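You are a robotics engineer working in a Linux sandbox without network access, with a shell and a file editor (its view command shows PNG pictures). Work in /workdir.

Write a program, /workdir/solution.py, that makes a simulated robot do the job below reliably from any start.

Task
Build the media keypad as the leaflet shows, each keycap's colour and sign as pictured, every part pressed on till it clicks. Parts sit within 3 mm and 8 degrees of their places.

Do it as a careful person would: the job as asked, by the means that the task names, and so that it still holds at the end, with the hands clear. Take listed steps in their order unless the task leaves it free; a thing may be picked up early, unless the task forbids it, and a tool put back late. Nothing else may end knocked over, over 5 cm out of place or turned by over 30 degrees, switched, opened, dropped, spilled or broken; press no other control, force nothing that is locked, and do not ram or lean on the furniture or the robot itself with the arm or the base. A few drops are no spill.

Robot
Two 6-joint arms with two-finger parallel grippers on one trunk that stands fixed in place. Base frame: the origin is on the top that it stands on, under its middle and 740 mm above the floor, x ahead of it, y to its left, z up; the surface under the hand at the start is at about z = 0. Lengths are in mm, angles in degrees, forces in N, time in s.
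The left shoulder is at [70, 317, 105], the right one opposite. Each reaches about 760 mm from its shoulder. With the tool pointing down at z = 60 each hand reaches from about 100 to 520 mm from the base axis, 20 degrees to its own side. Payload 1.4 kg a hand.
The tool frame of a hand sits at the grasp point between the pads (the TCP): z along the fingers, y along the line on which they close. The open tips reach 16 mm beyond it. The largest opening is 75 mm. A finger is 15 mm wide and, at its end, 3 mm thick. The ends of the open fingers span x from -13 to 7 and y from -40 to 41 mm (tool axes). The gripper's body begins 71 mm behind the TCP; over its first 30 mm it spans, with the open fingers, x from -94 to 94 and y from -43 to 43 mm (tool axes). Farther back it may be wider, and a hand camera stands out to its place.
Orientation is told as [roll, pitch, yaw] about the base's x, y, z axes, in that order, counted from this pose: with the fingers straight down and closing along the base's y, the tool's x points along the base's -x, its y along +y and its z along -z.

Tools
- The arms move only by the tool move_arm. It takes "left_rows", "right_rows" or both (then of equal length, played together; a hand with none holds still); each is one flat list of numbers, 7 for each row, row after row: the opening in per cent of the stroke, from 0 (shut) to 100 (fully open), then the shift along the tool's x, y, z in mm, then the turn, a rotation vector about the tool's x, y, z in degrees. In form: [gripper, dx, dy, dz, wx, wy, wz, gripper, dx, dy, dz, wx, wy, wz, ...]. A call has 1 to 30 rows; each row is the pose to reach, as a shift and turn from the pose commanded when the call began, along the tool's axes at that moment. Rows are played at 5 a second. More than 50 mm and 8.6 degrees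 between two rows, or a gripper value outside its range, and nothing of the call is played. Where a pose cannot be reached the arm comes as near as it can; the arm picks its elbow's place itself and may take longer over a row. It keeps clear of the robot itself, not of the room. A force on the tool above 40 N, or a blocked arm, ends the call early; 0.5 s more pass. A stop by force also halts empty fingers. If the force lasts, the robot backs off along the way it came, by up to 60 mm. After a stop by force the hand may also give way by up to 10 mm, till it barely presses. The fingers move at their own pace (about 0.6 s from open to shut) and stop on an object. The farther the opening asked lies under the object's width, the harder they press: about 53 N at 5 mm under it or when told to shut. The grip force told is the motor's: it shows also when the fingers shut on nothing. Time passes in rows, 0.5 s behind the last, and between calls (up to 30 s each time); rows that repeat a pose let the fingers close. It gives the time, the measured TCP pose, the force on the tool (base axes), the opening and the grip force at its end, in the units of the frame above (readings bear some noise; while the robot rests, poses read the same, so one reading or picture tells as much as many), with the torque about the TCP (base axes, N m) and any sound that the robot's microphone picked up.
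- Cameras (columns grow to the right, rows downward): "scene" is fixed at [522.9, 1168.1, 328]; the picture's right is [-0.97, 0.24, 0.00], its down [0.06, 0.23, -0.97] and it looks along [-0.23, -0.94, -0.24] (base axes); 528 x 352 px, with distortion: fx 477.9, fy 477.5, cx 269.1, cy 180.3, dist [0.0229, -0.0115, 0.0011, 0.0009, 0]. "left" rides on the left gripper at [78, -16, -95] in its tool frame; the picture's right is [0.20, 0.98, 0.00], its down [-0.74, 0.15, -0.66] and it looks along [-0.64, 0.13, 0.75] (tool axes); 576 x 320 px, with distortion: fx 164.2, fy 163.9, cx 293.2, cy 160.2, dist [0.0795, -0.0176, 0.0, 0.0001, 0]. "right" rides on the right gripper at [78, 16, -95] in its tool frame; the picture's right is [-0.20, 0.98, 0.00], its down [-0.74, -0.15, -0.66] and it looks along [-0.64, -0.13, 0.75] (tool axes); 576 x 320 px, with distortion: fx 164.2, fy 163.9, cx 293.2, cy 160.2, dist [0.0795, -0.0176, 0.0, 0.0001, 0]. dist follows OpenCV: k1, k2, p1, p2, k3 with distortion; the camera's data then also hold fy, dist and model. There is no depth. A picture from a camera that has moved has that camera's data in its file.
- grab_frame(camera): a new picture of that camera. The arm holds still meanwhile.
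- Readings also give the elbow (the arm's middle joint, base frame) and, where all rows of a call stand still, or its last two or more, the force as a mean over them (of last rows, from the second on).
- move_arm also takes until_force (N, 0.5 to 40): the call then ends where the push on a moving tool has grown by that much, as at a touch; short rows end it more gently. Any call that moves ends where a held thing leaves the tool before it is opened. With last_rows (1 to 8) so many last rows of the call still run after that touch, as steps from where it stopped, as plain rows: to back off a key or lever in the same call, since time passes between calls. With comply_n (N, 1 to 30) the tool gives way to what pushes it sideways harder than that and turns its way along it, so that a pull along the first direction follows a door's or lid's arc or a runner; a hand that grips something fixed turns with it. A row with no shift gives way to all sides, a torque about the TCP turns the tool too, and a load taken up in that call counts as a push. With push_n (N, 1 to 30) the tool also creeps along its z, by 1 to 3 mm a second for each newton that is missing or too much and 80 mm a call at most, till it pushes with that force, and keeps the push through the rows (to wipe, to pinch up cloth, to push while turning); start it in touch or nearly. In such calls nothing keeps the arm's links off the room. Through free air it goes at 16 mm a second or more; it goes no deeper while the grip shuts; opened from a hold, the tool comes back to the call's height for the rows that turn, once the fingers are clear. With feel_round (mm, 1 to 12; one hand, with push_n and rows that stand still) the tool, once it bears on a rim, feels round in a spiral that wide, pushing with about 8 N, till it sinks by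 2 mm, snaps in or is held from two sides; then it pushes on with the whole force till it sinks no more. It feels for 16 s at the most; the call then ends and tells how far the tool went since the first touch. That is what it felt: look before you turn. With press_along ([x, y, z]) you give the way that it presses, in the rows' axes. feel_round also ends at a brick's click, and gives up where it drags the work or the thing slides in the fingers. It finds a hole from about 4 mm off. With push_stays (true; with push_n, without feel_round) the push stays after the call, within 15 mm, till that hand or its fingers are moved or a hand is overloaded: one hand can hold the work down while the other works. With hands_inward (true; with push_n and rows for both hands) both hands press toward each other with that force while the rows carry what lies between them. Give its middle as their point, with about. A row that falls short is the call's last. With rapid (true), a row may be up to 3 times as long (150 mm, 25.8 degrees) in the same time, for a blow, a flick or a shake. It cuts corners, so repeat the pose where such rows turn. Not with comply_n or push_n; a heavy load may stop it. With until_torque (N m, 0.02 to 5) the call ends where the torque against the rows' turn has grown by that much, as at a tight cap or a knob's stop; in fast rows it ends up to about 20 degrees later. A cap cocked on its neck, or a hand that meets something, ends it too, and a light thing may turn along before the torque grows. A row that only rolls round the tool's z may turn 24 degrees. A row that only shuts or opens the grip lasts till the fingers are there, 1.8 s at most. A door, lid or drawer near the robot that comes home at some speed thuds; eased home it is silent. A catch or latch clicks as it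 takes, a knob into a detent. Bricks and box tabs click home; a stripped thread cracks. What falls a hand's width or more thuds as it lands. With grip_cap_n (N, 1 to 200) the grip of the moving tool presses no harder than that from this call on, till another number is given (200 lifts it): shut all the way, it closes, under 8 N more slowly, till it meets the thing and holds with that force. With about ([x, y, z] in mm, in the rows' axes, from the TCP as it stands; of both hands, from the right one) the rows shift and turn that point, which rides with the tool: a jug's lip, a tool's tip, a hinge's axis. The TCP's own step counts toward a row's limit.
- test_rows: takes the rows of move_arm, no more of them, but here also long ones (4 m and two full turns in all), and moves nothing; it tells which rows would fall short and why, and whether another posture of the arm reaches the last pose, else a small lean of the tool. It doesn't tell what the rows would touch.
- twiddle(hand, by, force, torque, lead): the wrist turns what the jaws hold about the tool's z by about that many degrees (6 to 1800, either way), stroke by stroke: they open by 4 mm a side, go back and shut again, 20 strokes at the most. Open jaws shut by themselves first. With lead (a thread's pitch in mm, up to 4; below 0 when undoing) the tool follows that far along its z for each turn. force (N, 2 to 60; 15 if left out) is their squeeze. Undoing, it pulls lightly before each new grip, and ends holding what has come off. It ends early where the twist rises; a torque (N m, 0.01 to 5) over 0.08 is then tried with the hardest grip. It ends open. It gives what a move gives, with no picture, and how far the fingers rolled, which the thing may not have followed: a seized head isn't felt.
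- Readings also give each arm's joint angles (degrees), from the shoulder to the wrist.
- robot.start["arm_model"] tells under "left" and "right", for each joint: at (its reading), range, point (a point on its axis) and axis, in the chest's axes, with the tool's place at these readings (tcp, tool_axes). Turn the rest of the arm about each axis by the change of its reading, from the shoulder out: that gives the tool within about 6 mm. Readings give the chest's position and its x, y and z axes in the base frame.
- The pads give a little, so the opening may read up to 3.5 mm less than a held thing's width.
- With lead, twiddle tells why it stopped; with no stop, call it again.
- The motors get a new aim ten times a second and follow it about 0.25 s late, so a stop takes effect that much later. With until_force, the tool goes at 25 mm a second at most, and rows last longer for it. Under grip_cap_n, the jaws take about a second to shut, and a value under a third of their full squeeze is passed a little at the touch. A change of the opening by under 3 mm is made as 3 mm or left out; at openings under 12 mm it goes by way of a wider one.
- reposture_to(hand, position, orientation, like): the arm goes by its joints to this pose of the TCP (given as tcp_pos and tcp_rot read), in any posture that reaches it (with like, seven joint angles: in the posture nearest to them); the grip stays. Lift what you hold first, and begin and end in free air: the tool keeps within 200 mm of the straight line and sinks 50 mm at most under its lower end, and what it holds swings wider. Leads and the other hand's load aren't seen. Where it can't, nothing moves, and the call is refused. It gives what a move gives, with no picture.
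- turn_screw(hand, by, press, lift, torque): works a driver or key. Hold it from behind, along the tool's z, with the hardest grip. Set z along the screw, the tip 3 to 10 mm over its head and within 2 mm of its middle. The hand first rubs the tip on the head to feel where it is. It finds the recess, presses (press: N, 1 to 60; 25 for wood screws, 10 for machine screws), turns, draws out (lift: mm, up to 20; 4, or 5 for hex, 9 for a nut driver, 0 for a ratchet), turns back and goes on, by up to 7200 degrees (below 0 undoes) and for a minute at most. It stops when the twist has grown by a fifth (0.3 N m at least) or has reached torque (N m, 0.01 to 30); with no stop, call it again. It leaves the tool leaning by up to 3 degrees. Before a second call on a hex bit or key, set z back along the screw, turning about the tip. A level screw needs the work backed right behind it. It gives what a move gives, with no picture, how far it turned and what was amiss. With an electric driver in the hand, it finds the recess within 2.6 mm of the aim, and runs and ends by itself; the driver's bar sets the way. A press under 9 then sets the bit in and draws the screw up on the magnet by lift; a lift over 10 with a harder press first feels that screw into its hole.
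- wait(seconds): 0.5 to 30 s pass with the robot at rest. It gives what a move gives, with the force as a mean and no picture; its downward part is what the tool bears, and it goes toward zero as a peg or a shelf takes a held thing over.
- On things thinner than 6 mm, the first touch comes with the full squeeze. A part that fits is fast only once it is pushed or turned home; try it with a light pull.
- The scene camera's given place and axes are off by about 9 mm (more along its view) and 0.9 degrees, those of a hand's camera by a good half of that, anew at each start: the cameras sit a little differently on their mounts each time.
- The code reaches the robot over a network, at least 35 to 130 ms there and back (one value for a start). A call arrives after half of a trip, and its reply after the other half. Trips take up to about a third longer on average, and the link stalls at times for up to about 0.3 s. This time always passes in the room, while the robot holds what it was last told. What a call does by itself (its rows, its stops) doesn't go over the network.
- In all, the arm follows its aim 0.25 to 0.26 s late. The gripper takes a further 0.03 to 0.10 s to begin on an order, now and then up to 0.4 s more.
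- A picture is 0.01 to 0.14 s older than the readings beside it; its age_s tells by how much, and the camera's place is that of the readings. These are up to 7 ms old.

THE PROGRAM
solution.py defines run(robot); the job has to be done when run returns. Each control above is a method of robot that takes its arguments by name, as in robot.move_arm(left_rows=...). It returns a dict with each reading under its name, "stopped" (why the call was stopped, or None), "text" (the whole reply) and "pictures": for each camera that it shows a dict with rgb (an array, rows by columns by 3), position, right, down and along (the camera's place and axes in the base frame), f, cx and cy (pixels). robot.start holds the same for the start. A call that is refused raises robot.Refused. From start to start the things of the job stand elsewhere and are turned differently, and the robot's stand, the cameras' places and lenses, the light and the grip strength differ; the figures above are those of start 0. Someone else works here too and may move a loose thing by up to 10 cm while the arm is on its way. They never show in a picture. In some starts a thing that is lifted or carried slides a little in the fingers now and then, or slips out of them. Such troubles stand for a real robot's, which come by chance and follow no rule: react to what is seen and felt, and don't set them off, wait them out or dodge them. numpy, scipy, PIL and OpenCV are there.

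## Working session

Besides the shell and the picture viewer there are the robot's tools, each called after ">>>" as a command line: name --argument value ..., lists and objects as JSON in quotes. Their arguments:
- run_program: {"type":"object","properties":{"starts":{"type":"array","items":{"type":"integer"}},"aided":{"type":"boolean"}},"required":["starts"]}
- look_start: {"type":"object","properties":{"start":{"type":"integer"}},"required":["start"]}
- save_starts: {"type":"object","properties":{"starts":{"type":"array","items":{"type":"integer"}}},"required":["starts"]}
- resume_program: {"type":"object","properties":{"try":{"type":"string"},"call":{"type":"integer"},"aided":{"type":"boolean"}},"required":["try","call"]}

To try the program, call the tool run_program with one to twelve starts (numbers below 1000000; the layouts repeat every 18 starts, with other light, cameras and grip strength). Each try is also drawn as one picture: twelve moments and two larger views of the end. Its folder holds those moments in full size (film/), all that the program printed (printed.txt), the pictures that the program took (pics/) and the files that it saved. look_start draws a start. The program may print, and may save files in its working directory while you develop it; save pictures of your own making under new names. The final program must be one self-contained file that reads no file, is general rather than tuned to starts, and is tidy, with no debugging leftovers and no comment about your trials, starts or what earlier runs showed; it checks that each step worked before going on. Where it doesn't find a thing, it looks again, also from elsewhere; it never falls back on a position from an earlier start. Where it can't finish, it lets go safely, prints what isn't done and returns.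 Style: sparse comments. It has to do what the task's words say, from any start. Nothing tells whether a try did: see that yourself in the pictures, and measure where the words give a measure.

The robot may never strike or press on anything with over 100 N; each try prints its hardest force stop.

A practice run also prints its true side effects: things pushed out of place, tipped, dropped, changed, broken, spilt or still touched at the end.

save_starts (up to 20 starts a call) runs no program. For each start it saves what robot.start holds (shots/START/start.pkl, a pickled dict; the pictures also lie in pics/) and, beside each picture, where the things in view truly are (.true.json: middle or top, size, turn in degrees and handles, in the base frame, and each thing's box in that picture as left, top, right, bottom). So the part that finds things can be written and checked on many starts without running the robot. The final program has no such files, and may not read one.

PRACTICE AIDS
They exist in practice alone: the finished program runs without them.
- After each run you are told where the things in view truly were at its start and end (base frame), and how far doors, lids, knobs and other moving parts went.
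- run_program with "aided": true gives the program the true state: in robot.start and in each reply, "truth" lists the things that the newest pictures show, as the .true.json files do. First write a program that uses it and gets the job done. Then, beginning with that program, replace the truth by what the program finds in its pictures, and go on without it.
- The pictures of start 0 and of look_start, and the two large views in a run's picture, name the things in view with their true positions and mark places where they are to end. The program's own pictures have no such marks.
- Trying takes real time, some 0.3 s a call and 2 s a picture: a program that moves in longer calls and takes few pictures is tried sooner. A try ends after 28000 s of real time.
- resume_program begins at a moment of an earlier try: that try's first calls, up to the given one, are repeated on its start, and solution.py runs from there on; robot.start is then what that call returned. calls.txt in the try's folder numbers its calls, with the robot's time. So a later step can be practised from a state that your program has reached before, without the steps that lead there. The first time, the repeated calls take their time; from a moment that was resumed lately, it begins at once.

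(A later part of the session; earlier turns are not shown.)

View /workdir/dev/v.png

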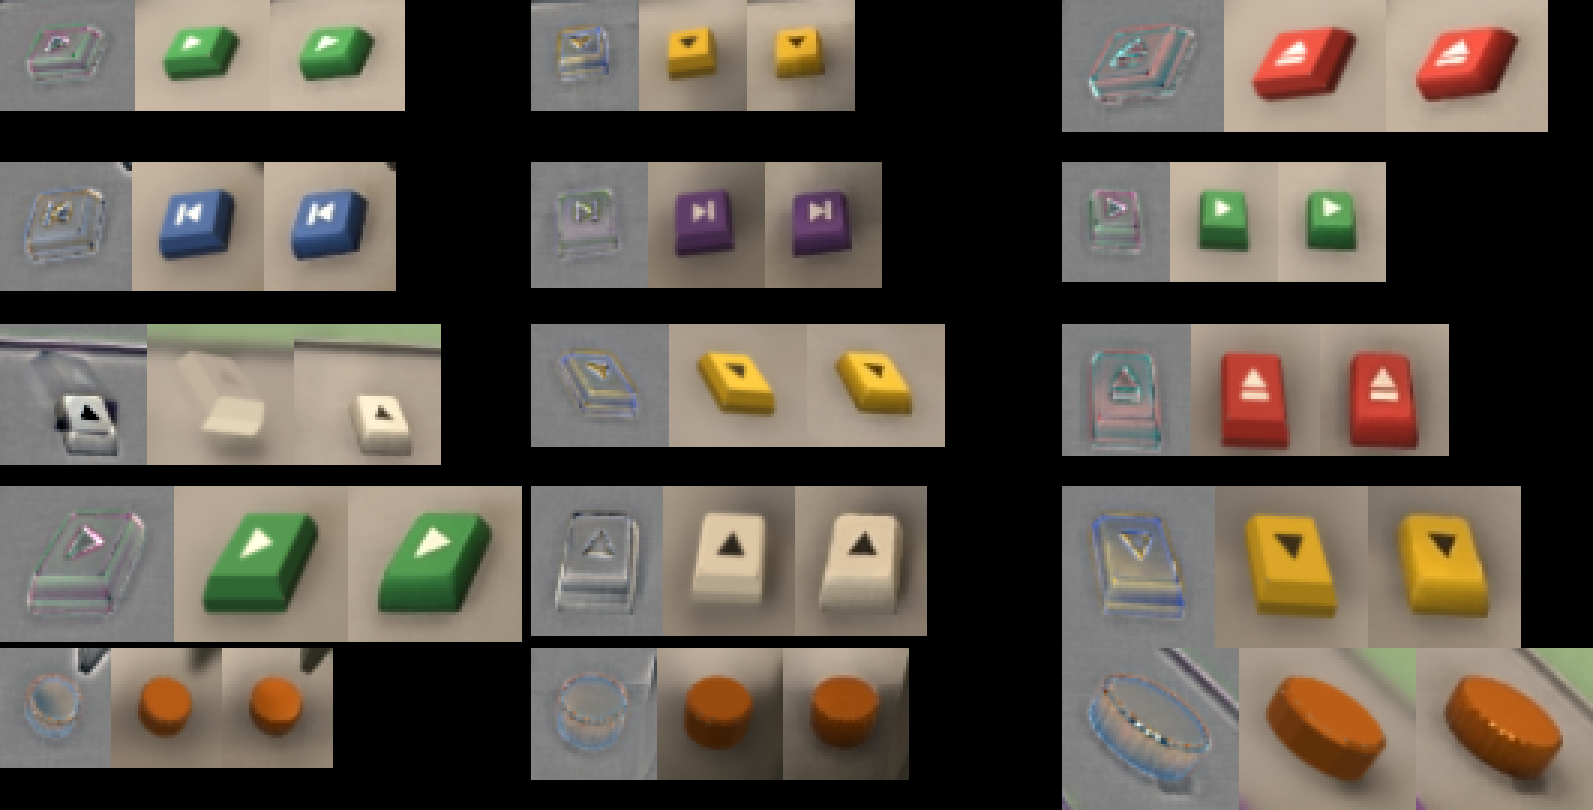

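```bash
cd /workdir && ls . src dev runs && cat src/a_geom.py src/b_models.py
```

```text
.:
dev
pics
runs
shots
solution.py
src
start0

dev:
arm006.pkl
base0.py
e1.py
kin.py
lib.py
scene0.png
scene1.png
scene2.png
show.py
t1.py
t2.py
t3.py
t4.out
t4.py
t5.py
t6.py
t7.py
v.png
v2.png
view.py

runs:
002_start1
003_start0
004_start2
006_start0

src:
a_geom.py
b_models.py
c_fit.py
import math

import cv2
import numpy as np
from scipy.spatial.transform import Rotation

X, Y, Z = np.eye(3)


def turn(vector):
    """Rotation matrix of a rotation vector in degrees."""
    return cv2.Rodrigues(np.radians(np.asarray(vector, float)))[0]


def turn_vector(R):
    return Rotation.from_matrix(R[:3, :3]).as_rotvec(degrees=True)


def frame(R=None, p=(0, 0, 0)):
    T = np.eye(4)
    if R is not None:
        T[:3, :3] = R
    T[:3, 3] = p
    return T


def shift(x, y, z):
    return frame(None, (x, y, z))


def spin(x, y, z):
    return frame(turn((x, y, z)))


def inverse(T):
    return frame(T[:3, :3].T, -T[:3, :3].T @ T[:3, 3])


def place(T, points):
    return np.asarray(points, float) @ T[:3, :3].T + T[:3, 3]


def nudge(T, step):
    """T moved by step[:3] and turned about its own origin by step[3:], both in the outer frame."""
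    return frame(turn(step[3:]) @ T[:3, :3], T[:3, 3] + step[:3])


def offset(A, B):
    """The step that takes B to A."""
    return np.r_[A[:3, 3] - B[:3, 3], turn_vector(A[:3, :3] @ B[:3, :3].T)]


def norm(v):
    return float(np.linalg.norm(v))


def unit(v):
    return np.asarray(v, float) / max(norm(v), 1e-9)


def angle(a, b):
    return math.degrees(math.acos(np.clip(unit(a) @ unit(b), -1, 1)))


def heading(v):
    return math.degrees(math.atan2(v[1], v[0]))


def wrap(a, period=360):
    return (a + period / 2) % period - period / 2


def swing(a, b):
    """Rotation vector of the shortest turn from direction a to direction b."""
    return unit(np.cross(a, b)) * angle(a, b)


def squared(R):
    u, _, vt = np.linalg.svd(R)
    return u @ vt


PSF, NOISE = 0.6, 20.0
PAINT = {
    "cream": (205, 190, 155), "black": (40, 36, 31), "stem": (165, 35, 28), "glass": (35, 34, 48),
    "stripe": (215, 115, 45), "plug": (150, 135, 105), "copper": (175, 80, 22), "steel": (130, 118, 105),
    "wall": (100, 92, 80), "blue": (45, 80, 140), "green": (45, 130, 62), "purple": (100, 58, 125),
    "yellow": (215, 160, 35), "red": (195, 45, 35), "white": (215, 195, 165), "ink": (45, 40, 35),
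    "chalk": (225, 205, 180), "orange": (220, 110, 40),
}


class Piece:
    """A convex solid lofted through rings of points, or one flat ring."""

    def __init__(self, rings, paint, top=None):
        rings = np.asarray(rings, float)
        count, n = rings.shape[:2]
        self.points = rings.reshape(-1, 3)
        faces = [list(range((count - 1) * n, count * n))]
        faces += [[k * n + i, k * n + (i + 1) % n, k * n + n + (i + 1) % n, k * n + n + i]
                  for k in range(count - 1) for i in range(n)]
        if count > 1:
            faces.append(list(range(n - 1, -1, -1)))
        self.edges = np.array([(a, b) for face in faces for a, b in zip(face, face[1:] + face[:1])])
        self.owner = np.repeat(np.arange(len(faces)), [len(face) for face in faces])
        self.paints = [top or paint] + [paint] * (len(faces) - 1)
        self.settle()

    def settle(self):
        self.normals = np.zeros((len(self.paints), 3))
        np.add.at(self.normals, self.owner, np.cross(*self.points[self.edges.T]))
        self.normals /= np.linalg.norm(self.normals, axis=1, keepdims=True)
        first = self.edges[np.searchsorted(self.owner, np.arange(len(self.paints))), 0]
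        self.levels = (self.normals * self.points[first]).sum(1)
        self.low, self.high = self.points.min(0), self.points.max(0)
        self.regions = [(name, tuple(np.round(normal * 2))) if name in PAINT else (name, None)
                        for name, normal in zip(self.paints, self.normals)]

    def moved(self, T):
        other = object.__new__(Piece)
        other.points, other.edges, other.owner, other.paints = place(T, self.points), self.edges, self.owner, self.paints
        other.settle()
        return other

    def distance(self, eye):
        gap = np.maximum(np.maximum(self.low - eye, eye - self.high), 0)
        return round(gap[2], 3), gap[0] ** 2 + gap[1] ** 2


class Model:
    def __init__(self, pieces, loose=False):
        self.pieces, self.loose = pieces, loose
        self.corners = np.vstack([p.points for p in pieces if p.paints[0] != "mask"])
        self.radius = float(np.linalg.norm(self.corners, axis=1).max())


def oblong(z, w, d=None, at=(0, 0)):
    d = w if d is None else d
    return [(at[0] + a * w / 2, at[1] + b * d / 2, z) for a, b in ((1, 1), (-1, 1), (-1, -1), (1, -1))]


def circle(z, width, at=(0, 0), n=12):
    turns = np.arange(n) * 2 * math.pi / n
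    return [(at[0] + width / 2 * math.cos(a), at[1] + width / 2 * math.sin(a), z) for a in turns]
```

```bash
cd /workdir && cat src/c_fit.py dev/lib.py dev/kin.py dev/base0.py
```

```text
def blur(image, sigma):
    return cv2.GaussianBlur(image, (0, 0), sigma, borderType=cv2.BORDER_REPLICATE)


def local_colour(rgb, weight, sigma):
    """The colours of the weighted pixels, spread smoothly over the whole patch."""
    both = np.dstack([rgb * weight[..., None], weight])
    h, w = weight.shape
    wide = blur(cv2.resize(both, (w // 3 + 1, h // 3 + 1), interpolation=cv2.INTER_AREA), sigma)
    mix = blur(both, sigma) + 0.02 * cv2.resize(wide, (w, h)) + 1e-4 * both.mean((0, 1))
    return mix[..., :3] / (mix[..., 3:] + 1e-12)


class Lens:
    def __init__(self, picture):
        self.f, self.centre = picture["f"], np.array([picture["cx"], picture["cy"]])
        self.focal = np.array([picture["f"], picture.get("fy", picture["f"])])
        self.dist = np.asarray(picture.get("dist", np.zeros(5)), float)
        self.shape = picture["rgb"].shape[:2]
        pixels = np.dstack(np.meshgrid(np.arange(self.shape[1]), np.arange(self.shape[0])))
        goal = (pixels - self.centre) / self.focal
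        xy = goal.copy()
        for _ in range(25):
            xy += goal - self.distort(xy)
        self.rays = np.dstack([xy, np.ones(self.shape)]).astype(np.float32)
        self.reach = 1.1 * float(np.linalg.norm(xy, axis=2).max())

    def distort(self, xy):
        k1, k2, p1, p2, k3 = self.dist
        x, y = xy[..., 0], xy[..., 1]
        r = x * x + y * y
        gain = 1 + r * (k1 + r * (k2 + r * k3))
        return np.stack([x * gain + 2 * p1 * x * y + p2 * (r + 2 * x * x),
                         y * gain + 2 * p2 * x * y + p1 * (r + 2 * y * y)], -1)

    def project(self, points):
        xy = points[..., :2] / np.maximum(points[..., 2:], 1.0)
        beyond = np.maximum(np.linalg.norm(xy, axis=-1, keepdims=True) / self.reach, 1)
        return self.distort(xy / beyond) * beyond * self.focal + self.centre


class Patch:
    """The part of a picture in which a model is compared with what is seen."""

    def __init__(self, view, model, pose, margin, scale=1):
        self.view, self.model, self.scale = view, model, scale
        uv = view.pixels(place(pose, model.corners))
        size = np.array(view.lens.shape[::-1])
        self.origin = np.clip(np.floor(uv.min(0)) - margin, 0, size - 8 * scale).astype(int)
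        end = np.clip(np.ceil(uv.max(0)) + margin, self.origin + 8 * scale, size).astype(int)
        self.size = (end - self.origin) // scale
        self.rgb, self.rays = self.cut(view.rgb), self.cut(view.lens.rays)
        self.valid = self.cut(view.valid) > 0.99
        self.ground = self.cut(view.ground) > 0.99 if model.loose else self.valid
        self.sigma = math.hypot(PSF / scale, 0.5) if scale > 1 else PSF
        if scale > 1:
            self.rgb = blur(self.rgb, 0.5)

    def cut(self, image):
        (x, y), (w, h), k = self.origin, self.size, self.scale
        part = np.ascontiguousarray(image[y:y + h * k, x:x + w * k], np.float32)
        return cv2.resize(part, (int(w), int(h)), interpolation=cv2.INTER_AREA) if k > 1 else part

    def draw(self, pose):
        """Each region's share of each pixel, and the inverse depth."""
        model, lens = self.model, self.view.lens
        T = inverse(self.view.pose) @ pose
        eye = inverse(T)[:3, 3]
        clear = np.ones(self.size[::-1], np.float32)
        depth = np.zeros_like(clear)
        shares = {}
        for piece in sorted(model.pieces, key=lambda p: p.distance(eye)):
            gaps = piece.normals @ eye - piece.levels
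            front = np.flatnonzero(gaps > 0.05)
            points = place(T, piece.points)
            uv = (lens.project(points) - self.origin + 0.5) / self.scale - 0.5
            x0, y0 = np.maximum(np.floor(uv.min(0)).astype(int) - 2, 0)
            x1, y1 = np.minimum(np.ceil(uv.max(0)).astype(int) + 3, self.size)
            if x1 <= x0 or y1 <= y0 or not len(front) or points[:, 2].max() < 5:
                continue
            box = np.s_[y0:y1, x0:x1]
            rays = self.rays[box].reshape(-1, 3).T
            edges = np.flatnonzero(gaps[piece.owner] > 0.05)
            planes = np.cross(points[piece.edges[edges, 1]], points[piece.edges[edges, 0]])
            planes *= lens.f / self.scale / (np.linalg.norm(planes[:, :2], axis=1, keepdims=True) + 1e-9)
            outside = np.clip(0.5 - planes.astype(np.float32) @ rays, 0, 1)
            cover = np.maximum(1 - (piece.owner[edges] == front[:, None]).astype(np.float32) @ outside, 0)
            total = cover.sum(0)
            cover *= clear[box].ravel() / np.maximum(total, 1)
            slopes = (-(piece.normals[front] @ T[:3, :3].T) / gaps[front, None]).astype(np.float32)
            near, far = 1 / np.maximum([points[:, 2].min(), points[:, 2].max()], 20)
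            depth[box] += (np.clip(slopes @ rays, far, near) * cover).sum(0).reshape(y1 - y0, -1)
            clear[box] *= 1 - np.minimum(total, 1).reshape(y1 - y0, -1)
            for face, part in zip(front, cover):
                region = piece.regions[face]
                if region not in shares:
                    shares[region] = np.zeros_like(clear)
                shares[region][box] += part.reshape(y1 - y0, -1)
        return shares, clear, depth

    def compare(self, pose):
        """The misfit of each pixel, its weight, the synthetic picture and the inverse depth."""
        shares, clear, depth = self.draw(pose)
        clear = blur(clear, self.sigma)
        shares = {region: blur(share, self.sigma) for region, share in shares.items()}
        weight = self.valid.astype(np.float32)
        for region in [r for r in shares if r[0] == "mask"]:
            weight *= shares.pop(region) < 0.03
        drawn = clear[..., None] * local_colour(self.rgb, weight * self.ground * (clear > 0.93), 2.0)
        for region in [r for r in shares if r[1] is None]:
            share = shares.pop(region)
            drawn += share[..., None] * local_colour(self.rgb, weight * (share > 0.9), 1.5)
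        strain, self.colours = 0.0, {}
        inside = (clear < 0.99) & (weight > 0)
        if shares and inside.any():
            names = list(shares)
            stack = np.stack([shares[name] for name in names], -1)
            colours, strain = paint(names, stack[inside], (self.rgb - drawn)[inside], self.view.light, self.scale)
            drawn += stack @ colours
            self.colours = dict(zip(names, colours))
        self.inside, self.strain = inside, strain
        return self.rgb - drawn, weight, drawn, blur(depth, 1.5) / (blur(1 - clear, 1.3) + 1e-6), clear

    def equations(self, pose, soft):
        misfit, weight, drawn, depth, clear = self.compare(pose)
        error = (misfit ** 2).sum(2) / soft ** 2
        self.cost = float((weight * np.log1p(np.minimum(error, 8))).sum() + self.strain / soft ** 2)
        self.area = float(self.inside.sum())
        self.misfit = math.sqrt(float(np.minimum(error, 8)[self.inside].sum()) / max(self.area, 1)) * soft
        gu, gv = (cv2.Sobel(drawn, cv2.CV_32F, a, 1 - a, ksize=1, scale=0.5) for a in (1, 0))
        use = (clear < 0.98) & (weight > 0) & ((gu ** 2 + gv ** 2).sum(2) > 4)
        rays, near = self.rays[use], np.clip(depth[use], 1e-3, 0.05)[:, None]
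        R, p = self.view.pose[:3, :3], self.view.pose[:3, 3]
        arm = (rays / near) @ R.T + p - pose[:3, 3]
        rates = []
        for axis in (0, 1):
            pull = (R[:, axis] - rays[:, axis:axis + 1] * R[:, 2]) * near * self.view.lens.f / self.scale
            rates.append(np.hstack([pull, np.radians(np.cross(arm, pull))]))
        J = -(gu[use][..., None] * rates[0][:, None] + gv[use][..., None] * rates[1][:, None])
        w = (1 / (1 + error[use]) / NOISE ** 2)[:, None, None]
        J, weighted = J.reshape(-1, 6), (J * w).reshape(-1, 6)
        return weighted.T @ J, weighted.T @ misfit[use].ravel()


def paint(regions, shares, seen, light, scale):
    """Face colours that explain the pixels best while staying near their materials' colours."""
    n = len(regions)
    base = np.array([PAINT[name] for name, _ in regions], float) * light
    same = np.array([[a[0] == b[0] for b in regions] for a in regions], float)
    shade = np.einsum("ia,jb->iajb", base, base) * (0.35 ** 2 * same + 0.25 ** 2 * np.eye(n))[:, None, :, None]
    tint = 0.1 * np.linalg.norm(base, axis=1) / 2 + 6
    spread = shade.reshape(3 * n, 3 * n) + np.kron(np.outer(tint, tint) * (same + 0.3 * np.eye(n)), np.eye(3))
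    stiffness = np.linalg.inv(spread) * (2 * NOISE / scale) ** 2
    gram = (shares.T @ shares).astype(float)
    change = np.linalg.solve(np.kron(gram, np.eye(3)) + stiffness, (shares.T @ seen - gram @ base).ravel())
    return (base + change.reshape(n, 3)).astype(np.float32), float(change @ stiffness @ change)


class Fit:
    """The pose of a model that matches one or more views best, near a guess."""

    def __init__(self, model, views, guess, slack=(20, 20), plan=((2, 4), (1, 8)), prior=None, around=None):
        self.pose = guess
        prior = guess if prior is None else prior
        slack = np.repeat(slack, 3) if len(slack) == 2 else np.asarray(slack)
        stiffness = np.diag(1.0 / slack ** 2) if slack.ndim == 1 else slack
        for scale, rounds in plan:
            patches = [Patch(v, model, self.pose if around is None else around, 5 + 4 * scale, scale) for v in views]
            for left in range(rounds, -1, -1):
                parts = [patch.equations(self.pose, 50 if scale > 1 else 30) for patch in patches]
                self.information = sum(part[0] for part in parts)
                pull = sum(part[1] for part in parts) + stiffness @ offset(prior, self.pose)
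                step = np.linalg.solve(self.information + stiffness + 0.03 * np.eye(6), pull)
                if not left or max(norm(step[:3]), norm(step[3:]) * model.radius / 57) < 0.03 * scale ** 2:
                    break
                self.pose = nudge(self.pose, step * min(1.3, 4 * scale / norm(step[:3]), 12 / norm(step[3:])))
        self.patches = patches
        self.cost = sum(patch.cost for patch in patches)
        self.area = sum(patch.area for patch in patches)
        self.misfit = max(patch.misfit for patch in patches)
        self.doubt = np.sqrt(np.diag(np.linalg.inv(self.information + 1e-4 * np.eye(6))))


import os; os.environ["OPENBLAS_NUM_THREADS"]="1"
import sys,pickle,time
sys.path.insert(0,'/workdir/dev')
import view as V
for f in ('a_geom','b_models','c_fit'): exec(open(f'/workdir/src/{f}.py').read(),globals())
np.set_printoptions(precision=2,suppress=True,linewidth=170)
cv2.setNumThreads(1)
_l={}
class View:
    def __init__(s,pic,pose=None):
        k=(pic['f'],pic['cx']); 
        if k not in _l: _l[k]=Lens(pic)
        s.lens=_l[k]; s.rgb=pic['rgb'].astype(np.float32)
        s.pose=frame(squared(np.c_[pic['right'],pic['down'],pic['along']]),pic['position']) if pose is None else pose
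        s.valid=np.ones(s.lens.shape,np.float32); s.ground=s.valid.copy(); s.light=1.0
    def pixels(s,P): return s.lens.project(place(inverse(s.pose),P))
def toolT(r): return frame(Rotation.from_euler('xyz',r['left_tcp_rot'],degrees=True).as_matrix()@np.diag([-1.,1,-1]),r['left_tcp_pos'])
def show(fit,k=4,i=0):
    p=fit.patches[i]; m,w,dr,_,_=p.compare(fit.pose)
    im=np.hstack([p.rgb,dr*(0.3+0.7*w[...,None]),128+2*m*w[...,None]]).clip(0,255).astype(np.uint8)
    return cv2.resize(im[::-1,::-1],None,fx=k,fy=k,interpolation=cv2.INTER_NEAREST)
def calibrate(build,g,groups,poses,free,rounds=5,soft=30,sig=1.0,rot=0.05,every=3,P0=None):
    """groups: list of lists of views sharing one pose; build(g) or build(g,view)"""
    g=np.array(g,float); g0=g.copy(); poses=list(poses); n=len(free); P0=P0 or list(poses)
    B=(lambda g,k:build(g,k)) if build.__code__.co_argcount==2 else (lambda g,k:build(g))
    for it in range(rounds):
        S=np.eye(n)/sig**2; b=(g0-g)[free]/sig**2; tot=0; back=[]
        for k,vs in enumerate(groups):
            H=np.zeros((n+6,n+6)); r=np.zeros(n+6)
            for v in vs:
                m=B(g,v); ms=[]
                for j in free:
                    gg=g.copy(); gg[j]+=0.1; ms.append(B(gg,v))
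                p=Patch(v,m,poses[k],7); e,w,_,_,cl=p.compare(poses[k]); use=(w>0)&(cl<0.995)
                J=[]
                for mm in ms:
                    p.model=mm; J.append((e-p.compare(poses[k])[0])[use]/0.1)
                p.model=m
                for j in range(6):
                    h=0.1 if j<3 else 0.1*57/m.radius
                    J.append((e-p.compare(nudge(poses[k],np.eye(6)[j]*h))[0])[use]/h)
                J=np.stack(J,-1); er=(e[use]**2).sum(1)/soft**2; W=1/(1+er)/NOISE**2
                JW=(J*W[:,None,None]).reshape(-1,n+6); H+=JW.T@J.reshape(-1,n+6); r+=JW.T@e[use].ravel(); tot+=np.log1p(er).sum()
            K=np.diag([.05]*3+[rot]*3); r[n:]+=K@offset(P0[k],poses[k])
            Hi=np.linalg.inv(H[n:,n:]+K); S+=H[:n,:n]-H[:n,n:]@Hi@H[n:,:n]; b+=r[:n]-H[:n,n:]@Hi@r[n:]; back.append((Hi,H[n:,:n],r[n:]))
        d=np.linalg.solve(S+0.5*np.eye(n),b)*1.3; g[free]+=d
        poses=[nudge(T,Hi@(1.3*r-Hc@d)) for T,(Hi,Hc,r) in zip(poses,back)]
        if it%every==0 or it==rounds-1: print(it,round(tot),g,flush=True)
    print('sd',np.sqrt(np.diag(np.linalg.inv(S))))
    return g,poses
def wire(v,m,T,k=4):
    im=cv2.resize(v.rgb.astype(np.uint8),None,fx=k,fy=k,interpolation=cv2.INTER_CUBIC)
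    for p in m.pieces:
        u=(v.pixels(place(T,p.points))+.5)*k-.5
        for a,b in p.edges: cv2.line(im,tuple(u[a].astype(int)),tuple(u[b].astype(int)),(255,0,0) if p.paints[0]!='mask' else (0,0,255))
    return im[::-1,::-1]
import numpy as np
from scipy.spatial.transform import Rotation as Rot
R0=np.diag([-1.,1.,-1.])
def rpy2R(r): return Rot.from_euler('xyz',r,degrees=True).as_matrix()@R0
def R2rpy(R): return Rot.from_matrix(R@R0).as_euler('xyz',degrees=True)
def rv(v): return Rot.from_rotvec(v,degrees=True).as_matrix()
def vr(R): return Rot.from_matrix(R).as_rotvec(degrees=True)
class Arm:
    def __init__(s,start,side='left'):
        m=start['arm_model'][side]; k=[0,1,3,4,5,6]
        s.at=np.array(m['at'])[k]; s.rng=np.array(m['range'])[k]
        s.pt=np.array(m['point'])[k]+np.array(start['chest position']); s.ax=np.array(m['axis'])[k]
        s.ax/=np.linalg.norm(s.ax,axis=1)[:,None]
        s.tcp=np.array(m['tcp'])+np.array(start['chest position'])
        u,_,vt=np.linalg.svd(np.array(m['tool_axes']).T); s.R=u@vt
    def fk(s,q,full=False):
        R=np.eye(3); t=np.zeros(3); P=[];A=[]
        for i in range(6):
            P.append(R@s.pt[i]+t);A.append(R@s.ax[i])
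            Ri=rv(s.ax[i]*(q[i]-s.at[i]))
            t=t+R@(s.pt[i]-Ri@s.pt[i]); R=R@Ri
        if full: return R@s.tcp+t,R@s.R,np.array(P),np.array(A)
        return R@s.tcp+t,R@s.R
    def ik(s,p,R,q0=None):
        q=s.at.copy() if q0 is None else np.array(q0,float)
        for it in range(60):
            pp,RR,P,A=s.fk(q,True)
            e=np.r_[p-pp,np.radians(vr(R@RR.T))*200]
            if np.linalg.norm(e)<0.05: break
            J=np.vstack([np.cross(A,pp-P).T,A.T*200])
            d=np.degrees(np.linalg.solve(J.T@J+25*np.eye(6),J.T@e))
            d*=min(1,20/np.abs(d).max())
            q=np.clip(q+d,s.rng[:,0],s.rng[:,1])
        return q,np.linalg.norm(e)
import pickle, math, cv2
np.set_printoptions(precision=2,suppress=True,linewidth=170)
class Dev:
    def __init__(s,robot):
        s.r=robot; s.last=robot.start; s.arm=Arm(robot.start)
        s.g=100; s.log=[]; s.verbose=True
    def meas(s): return np.array(s.last['left_tcp_pos'],float),rpy2R(s.last['left_tcp_rot'])
    def q(s): return np.array(s.last['left_joint angles'])[[0,1,3,4,5,6]]
    def go(s,p,R,g=None,step=35,hold=1,**kw):
        p=np.array(p,float); g=s.g if g is None else g; s.g=g
        q,e=s.arm.ik(p,R,s.q())
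        if e>1: print('unreachable',p,e,q)
        p0,Rm=s.meas()
        d=Rm.T@(p-p0); w=vr(Rm.T@R)
        n=max(1,math.ceil(np.linalg.norm(d)/step),math.ceil(np.linalg.norm(w)/8))
        rows=[]
        for i in list(range(1,n+1))+[n]*hold: rows+=[g,*(d*i/n),*(w*i/n)]
        s.last=s.r.move_arm(left_rows=[float(x) for x in rows[:210]],**kw)
        m,Rm=s.meas()
        if s.verbose: print('go',np.round(p,1),'err',np.round(m-p,1),np.round(vr(Rm@R.T),1),'F',s.last['left_force'],'w',s.last['left_width'],s.last['stopped'])
        return s.last
    def pic(s,tag='',cam='left'):
        o=s.r.grab_frame(camera=cam)
        s.log.append(dict(tag=tag,pic=o['pictures'][cam],truth=o.get('truth'),read={k:v for k,v in s.last.items() if k not in('pictures','truth')}))
        return o
    def save(s): pickle.dump(dict(log=s.log,start=s.r.start),open('log.pkl','wb'))
def pose(yaw,pitch=0): return rv([0,0,yaw])@rv([0,pitch,0])@R0
CAM=np.array([78.,-16,-95])
```

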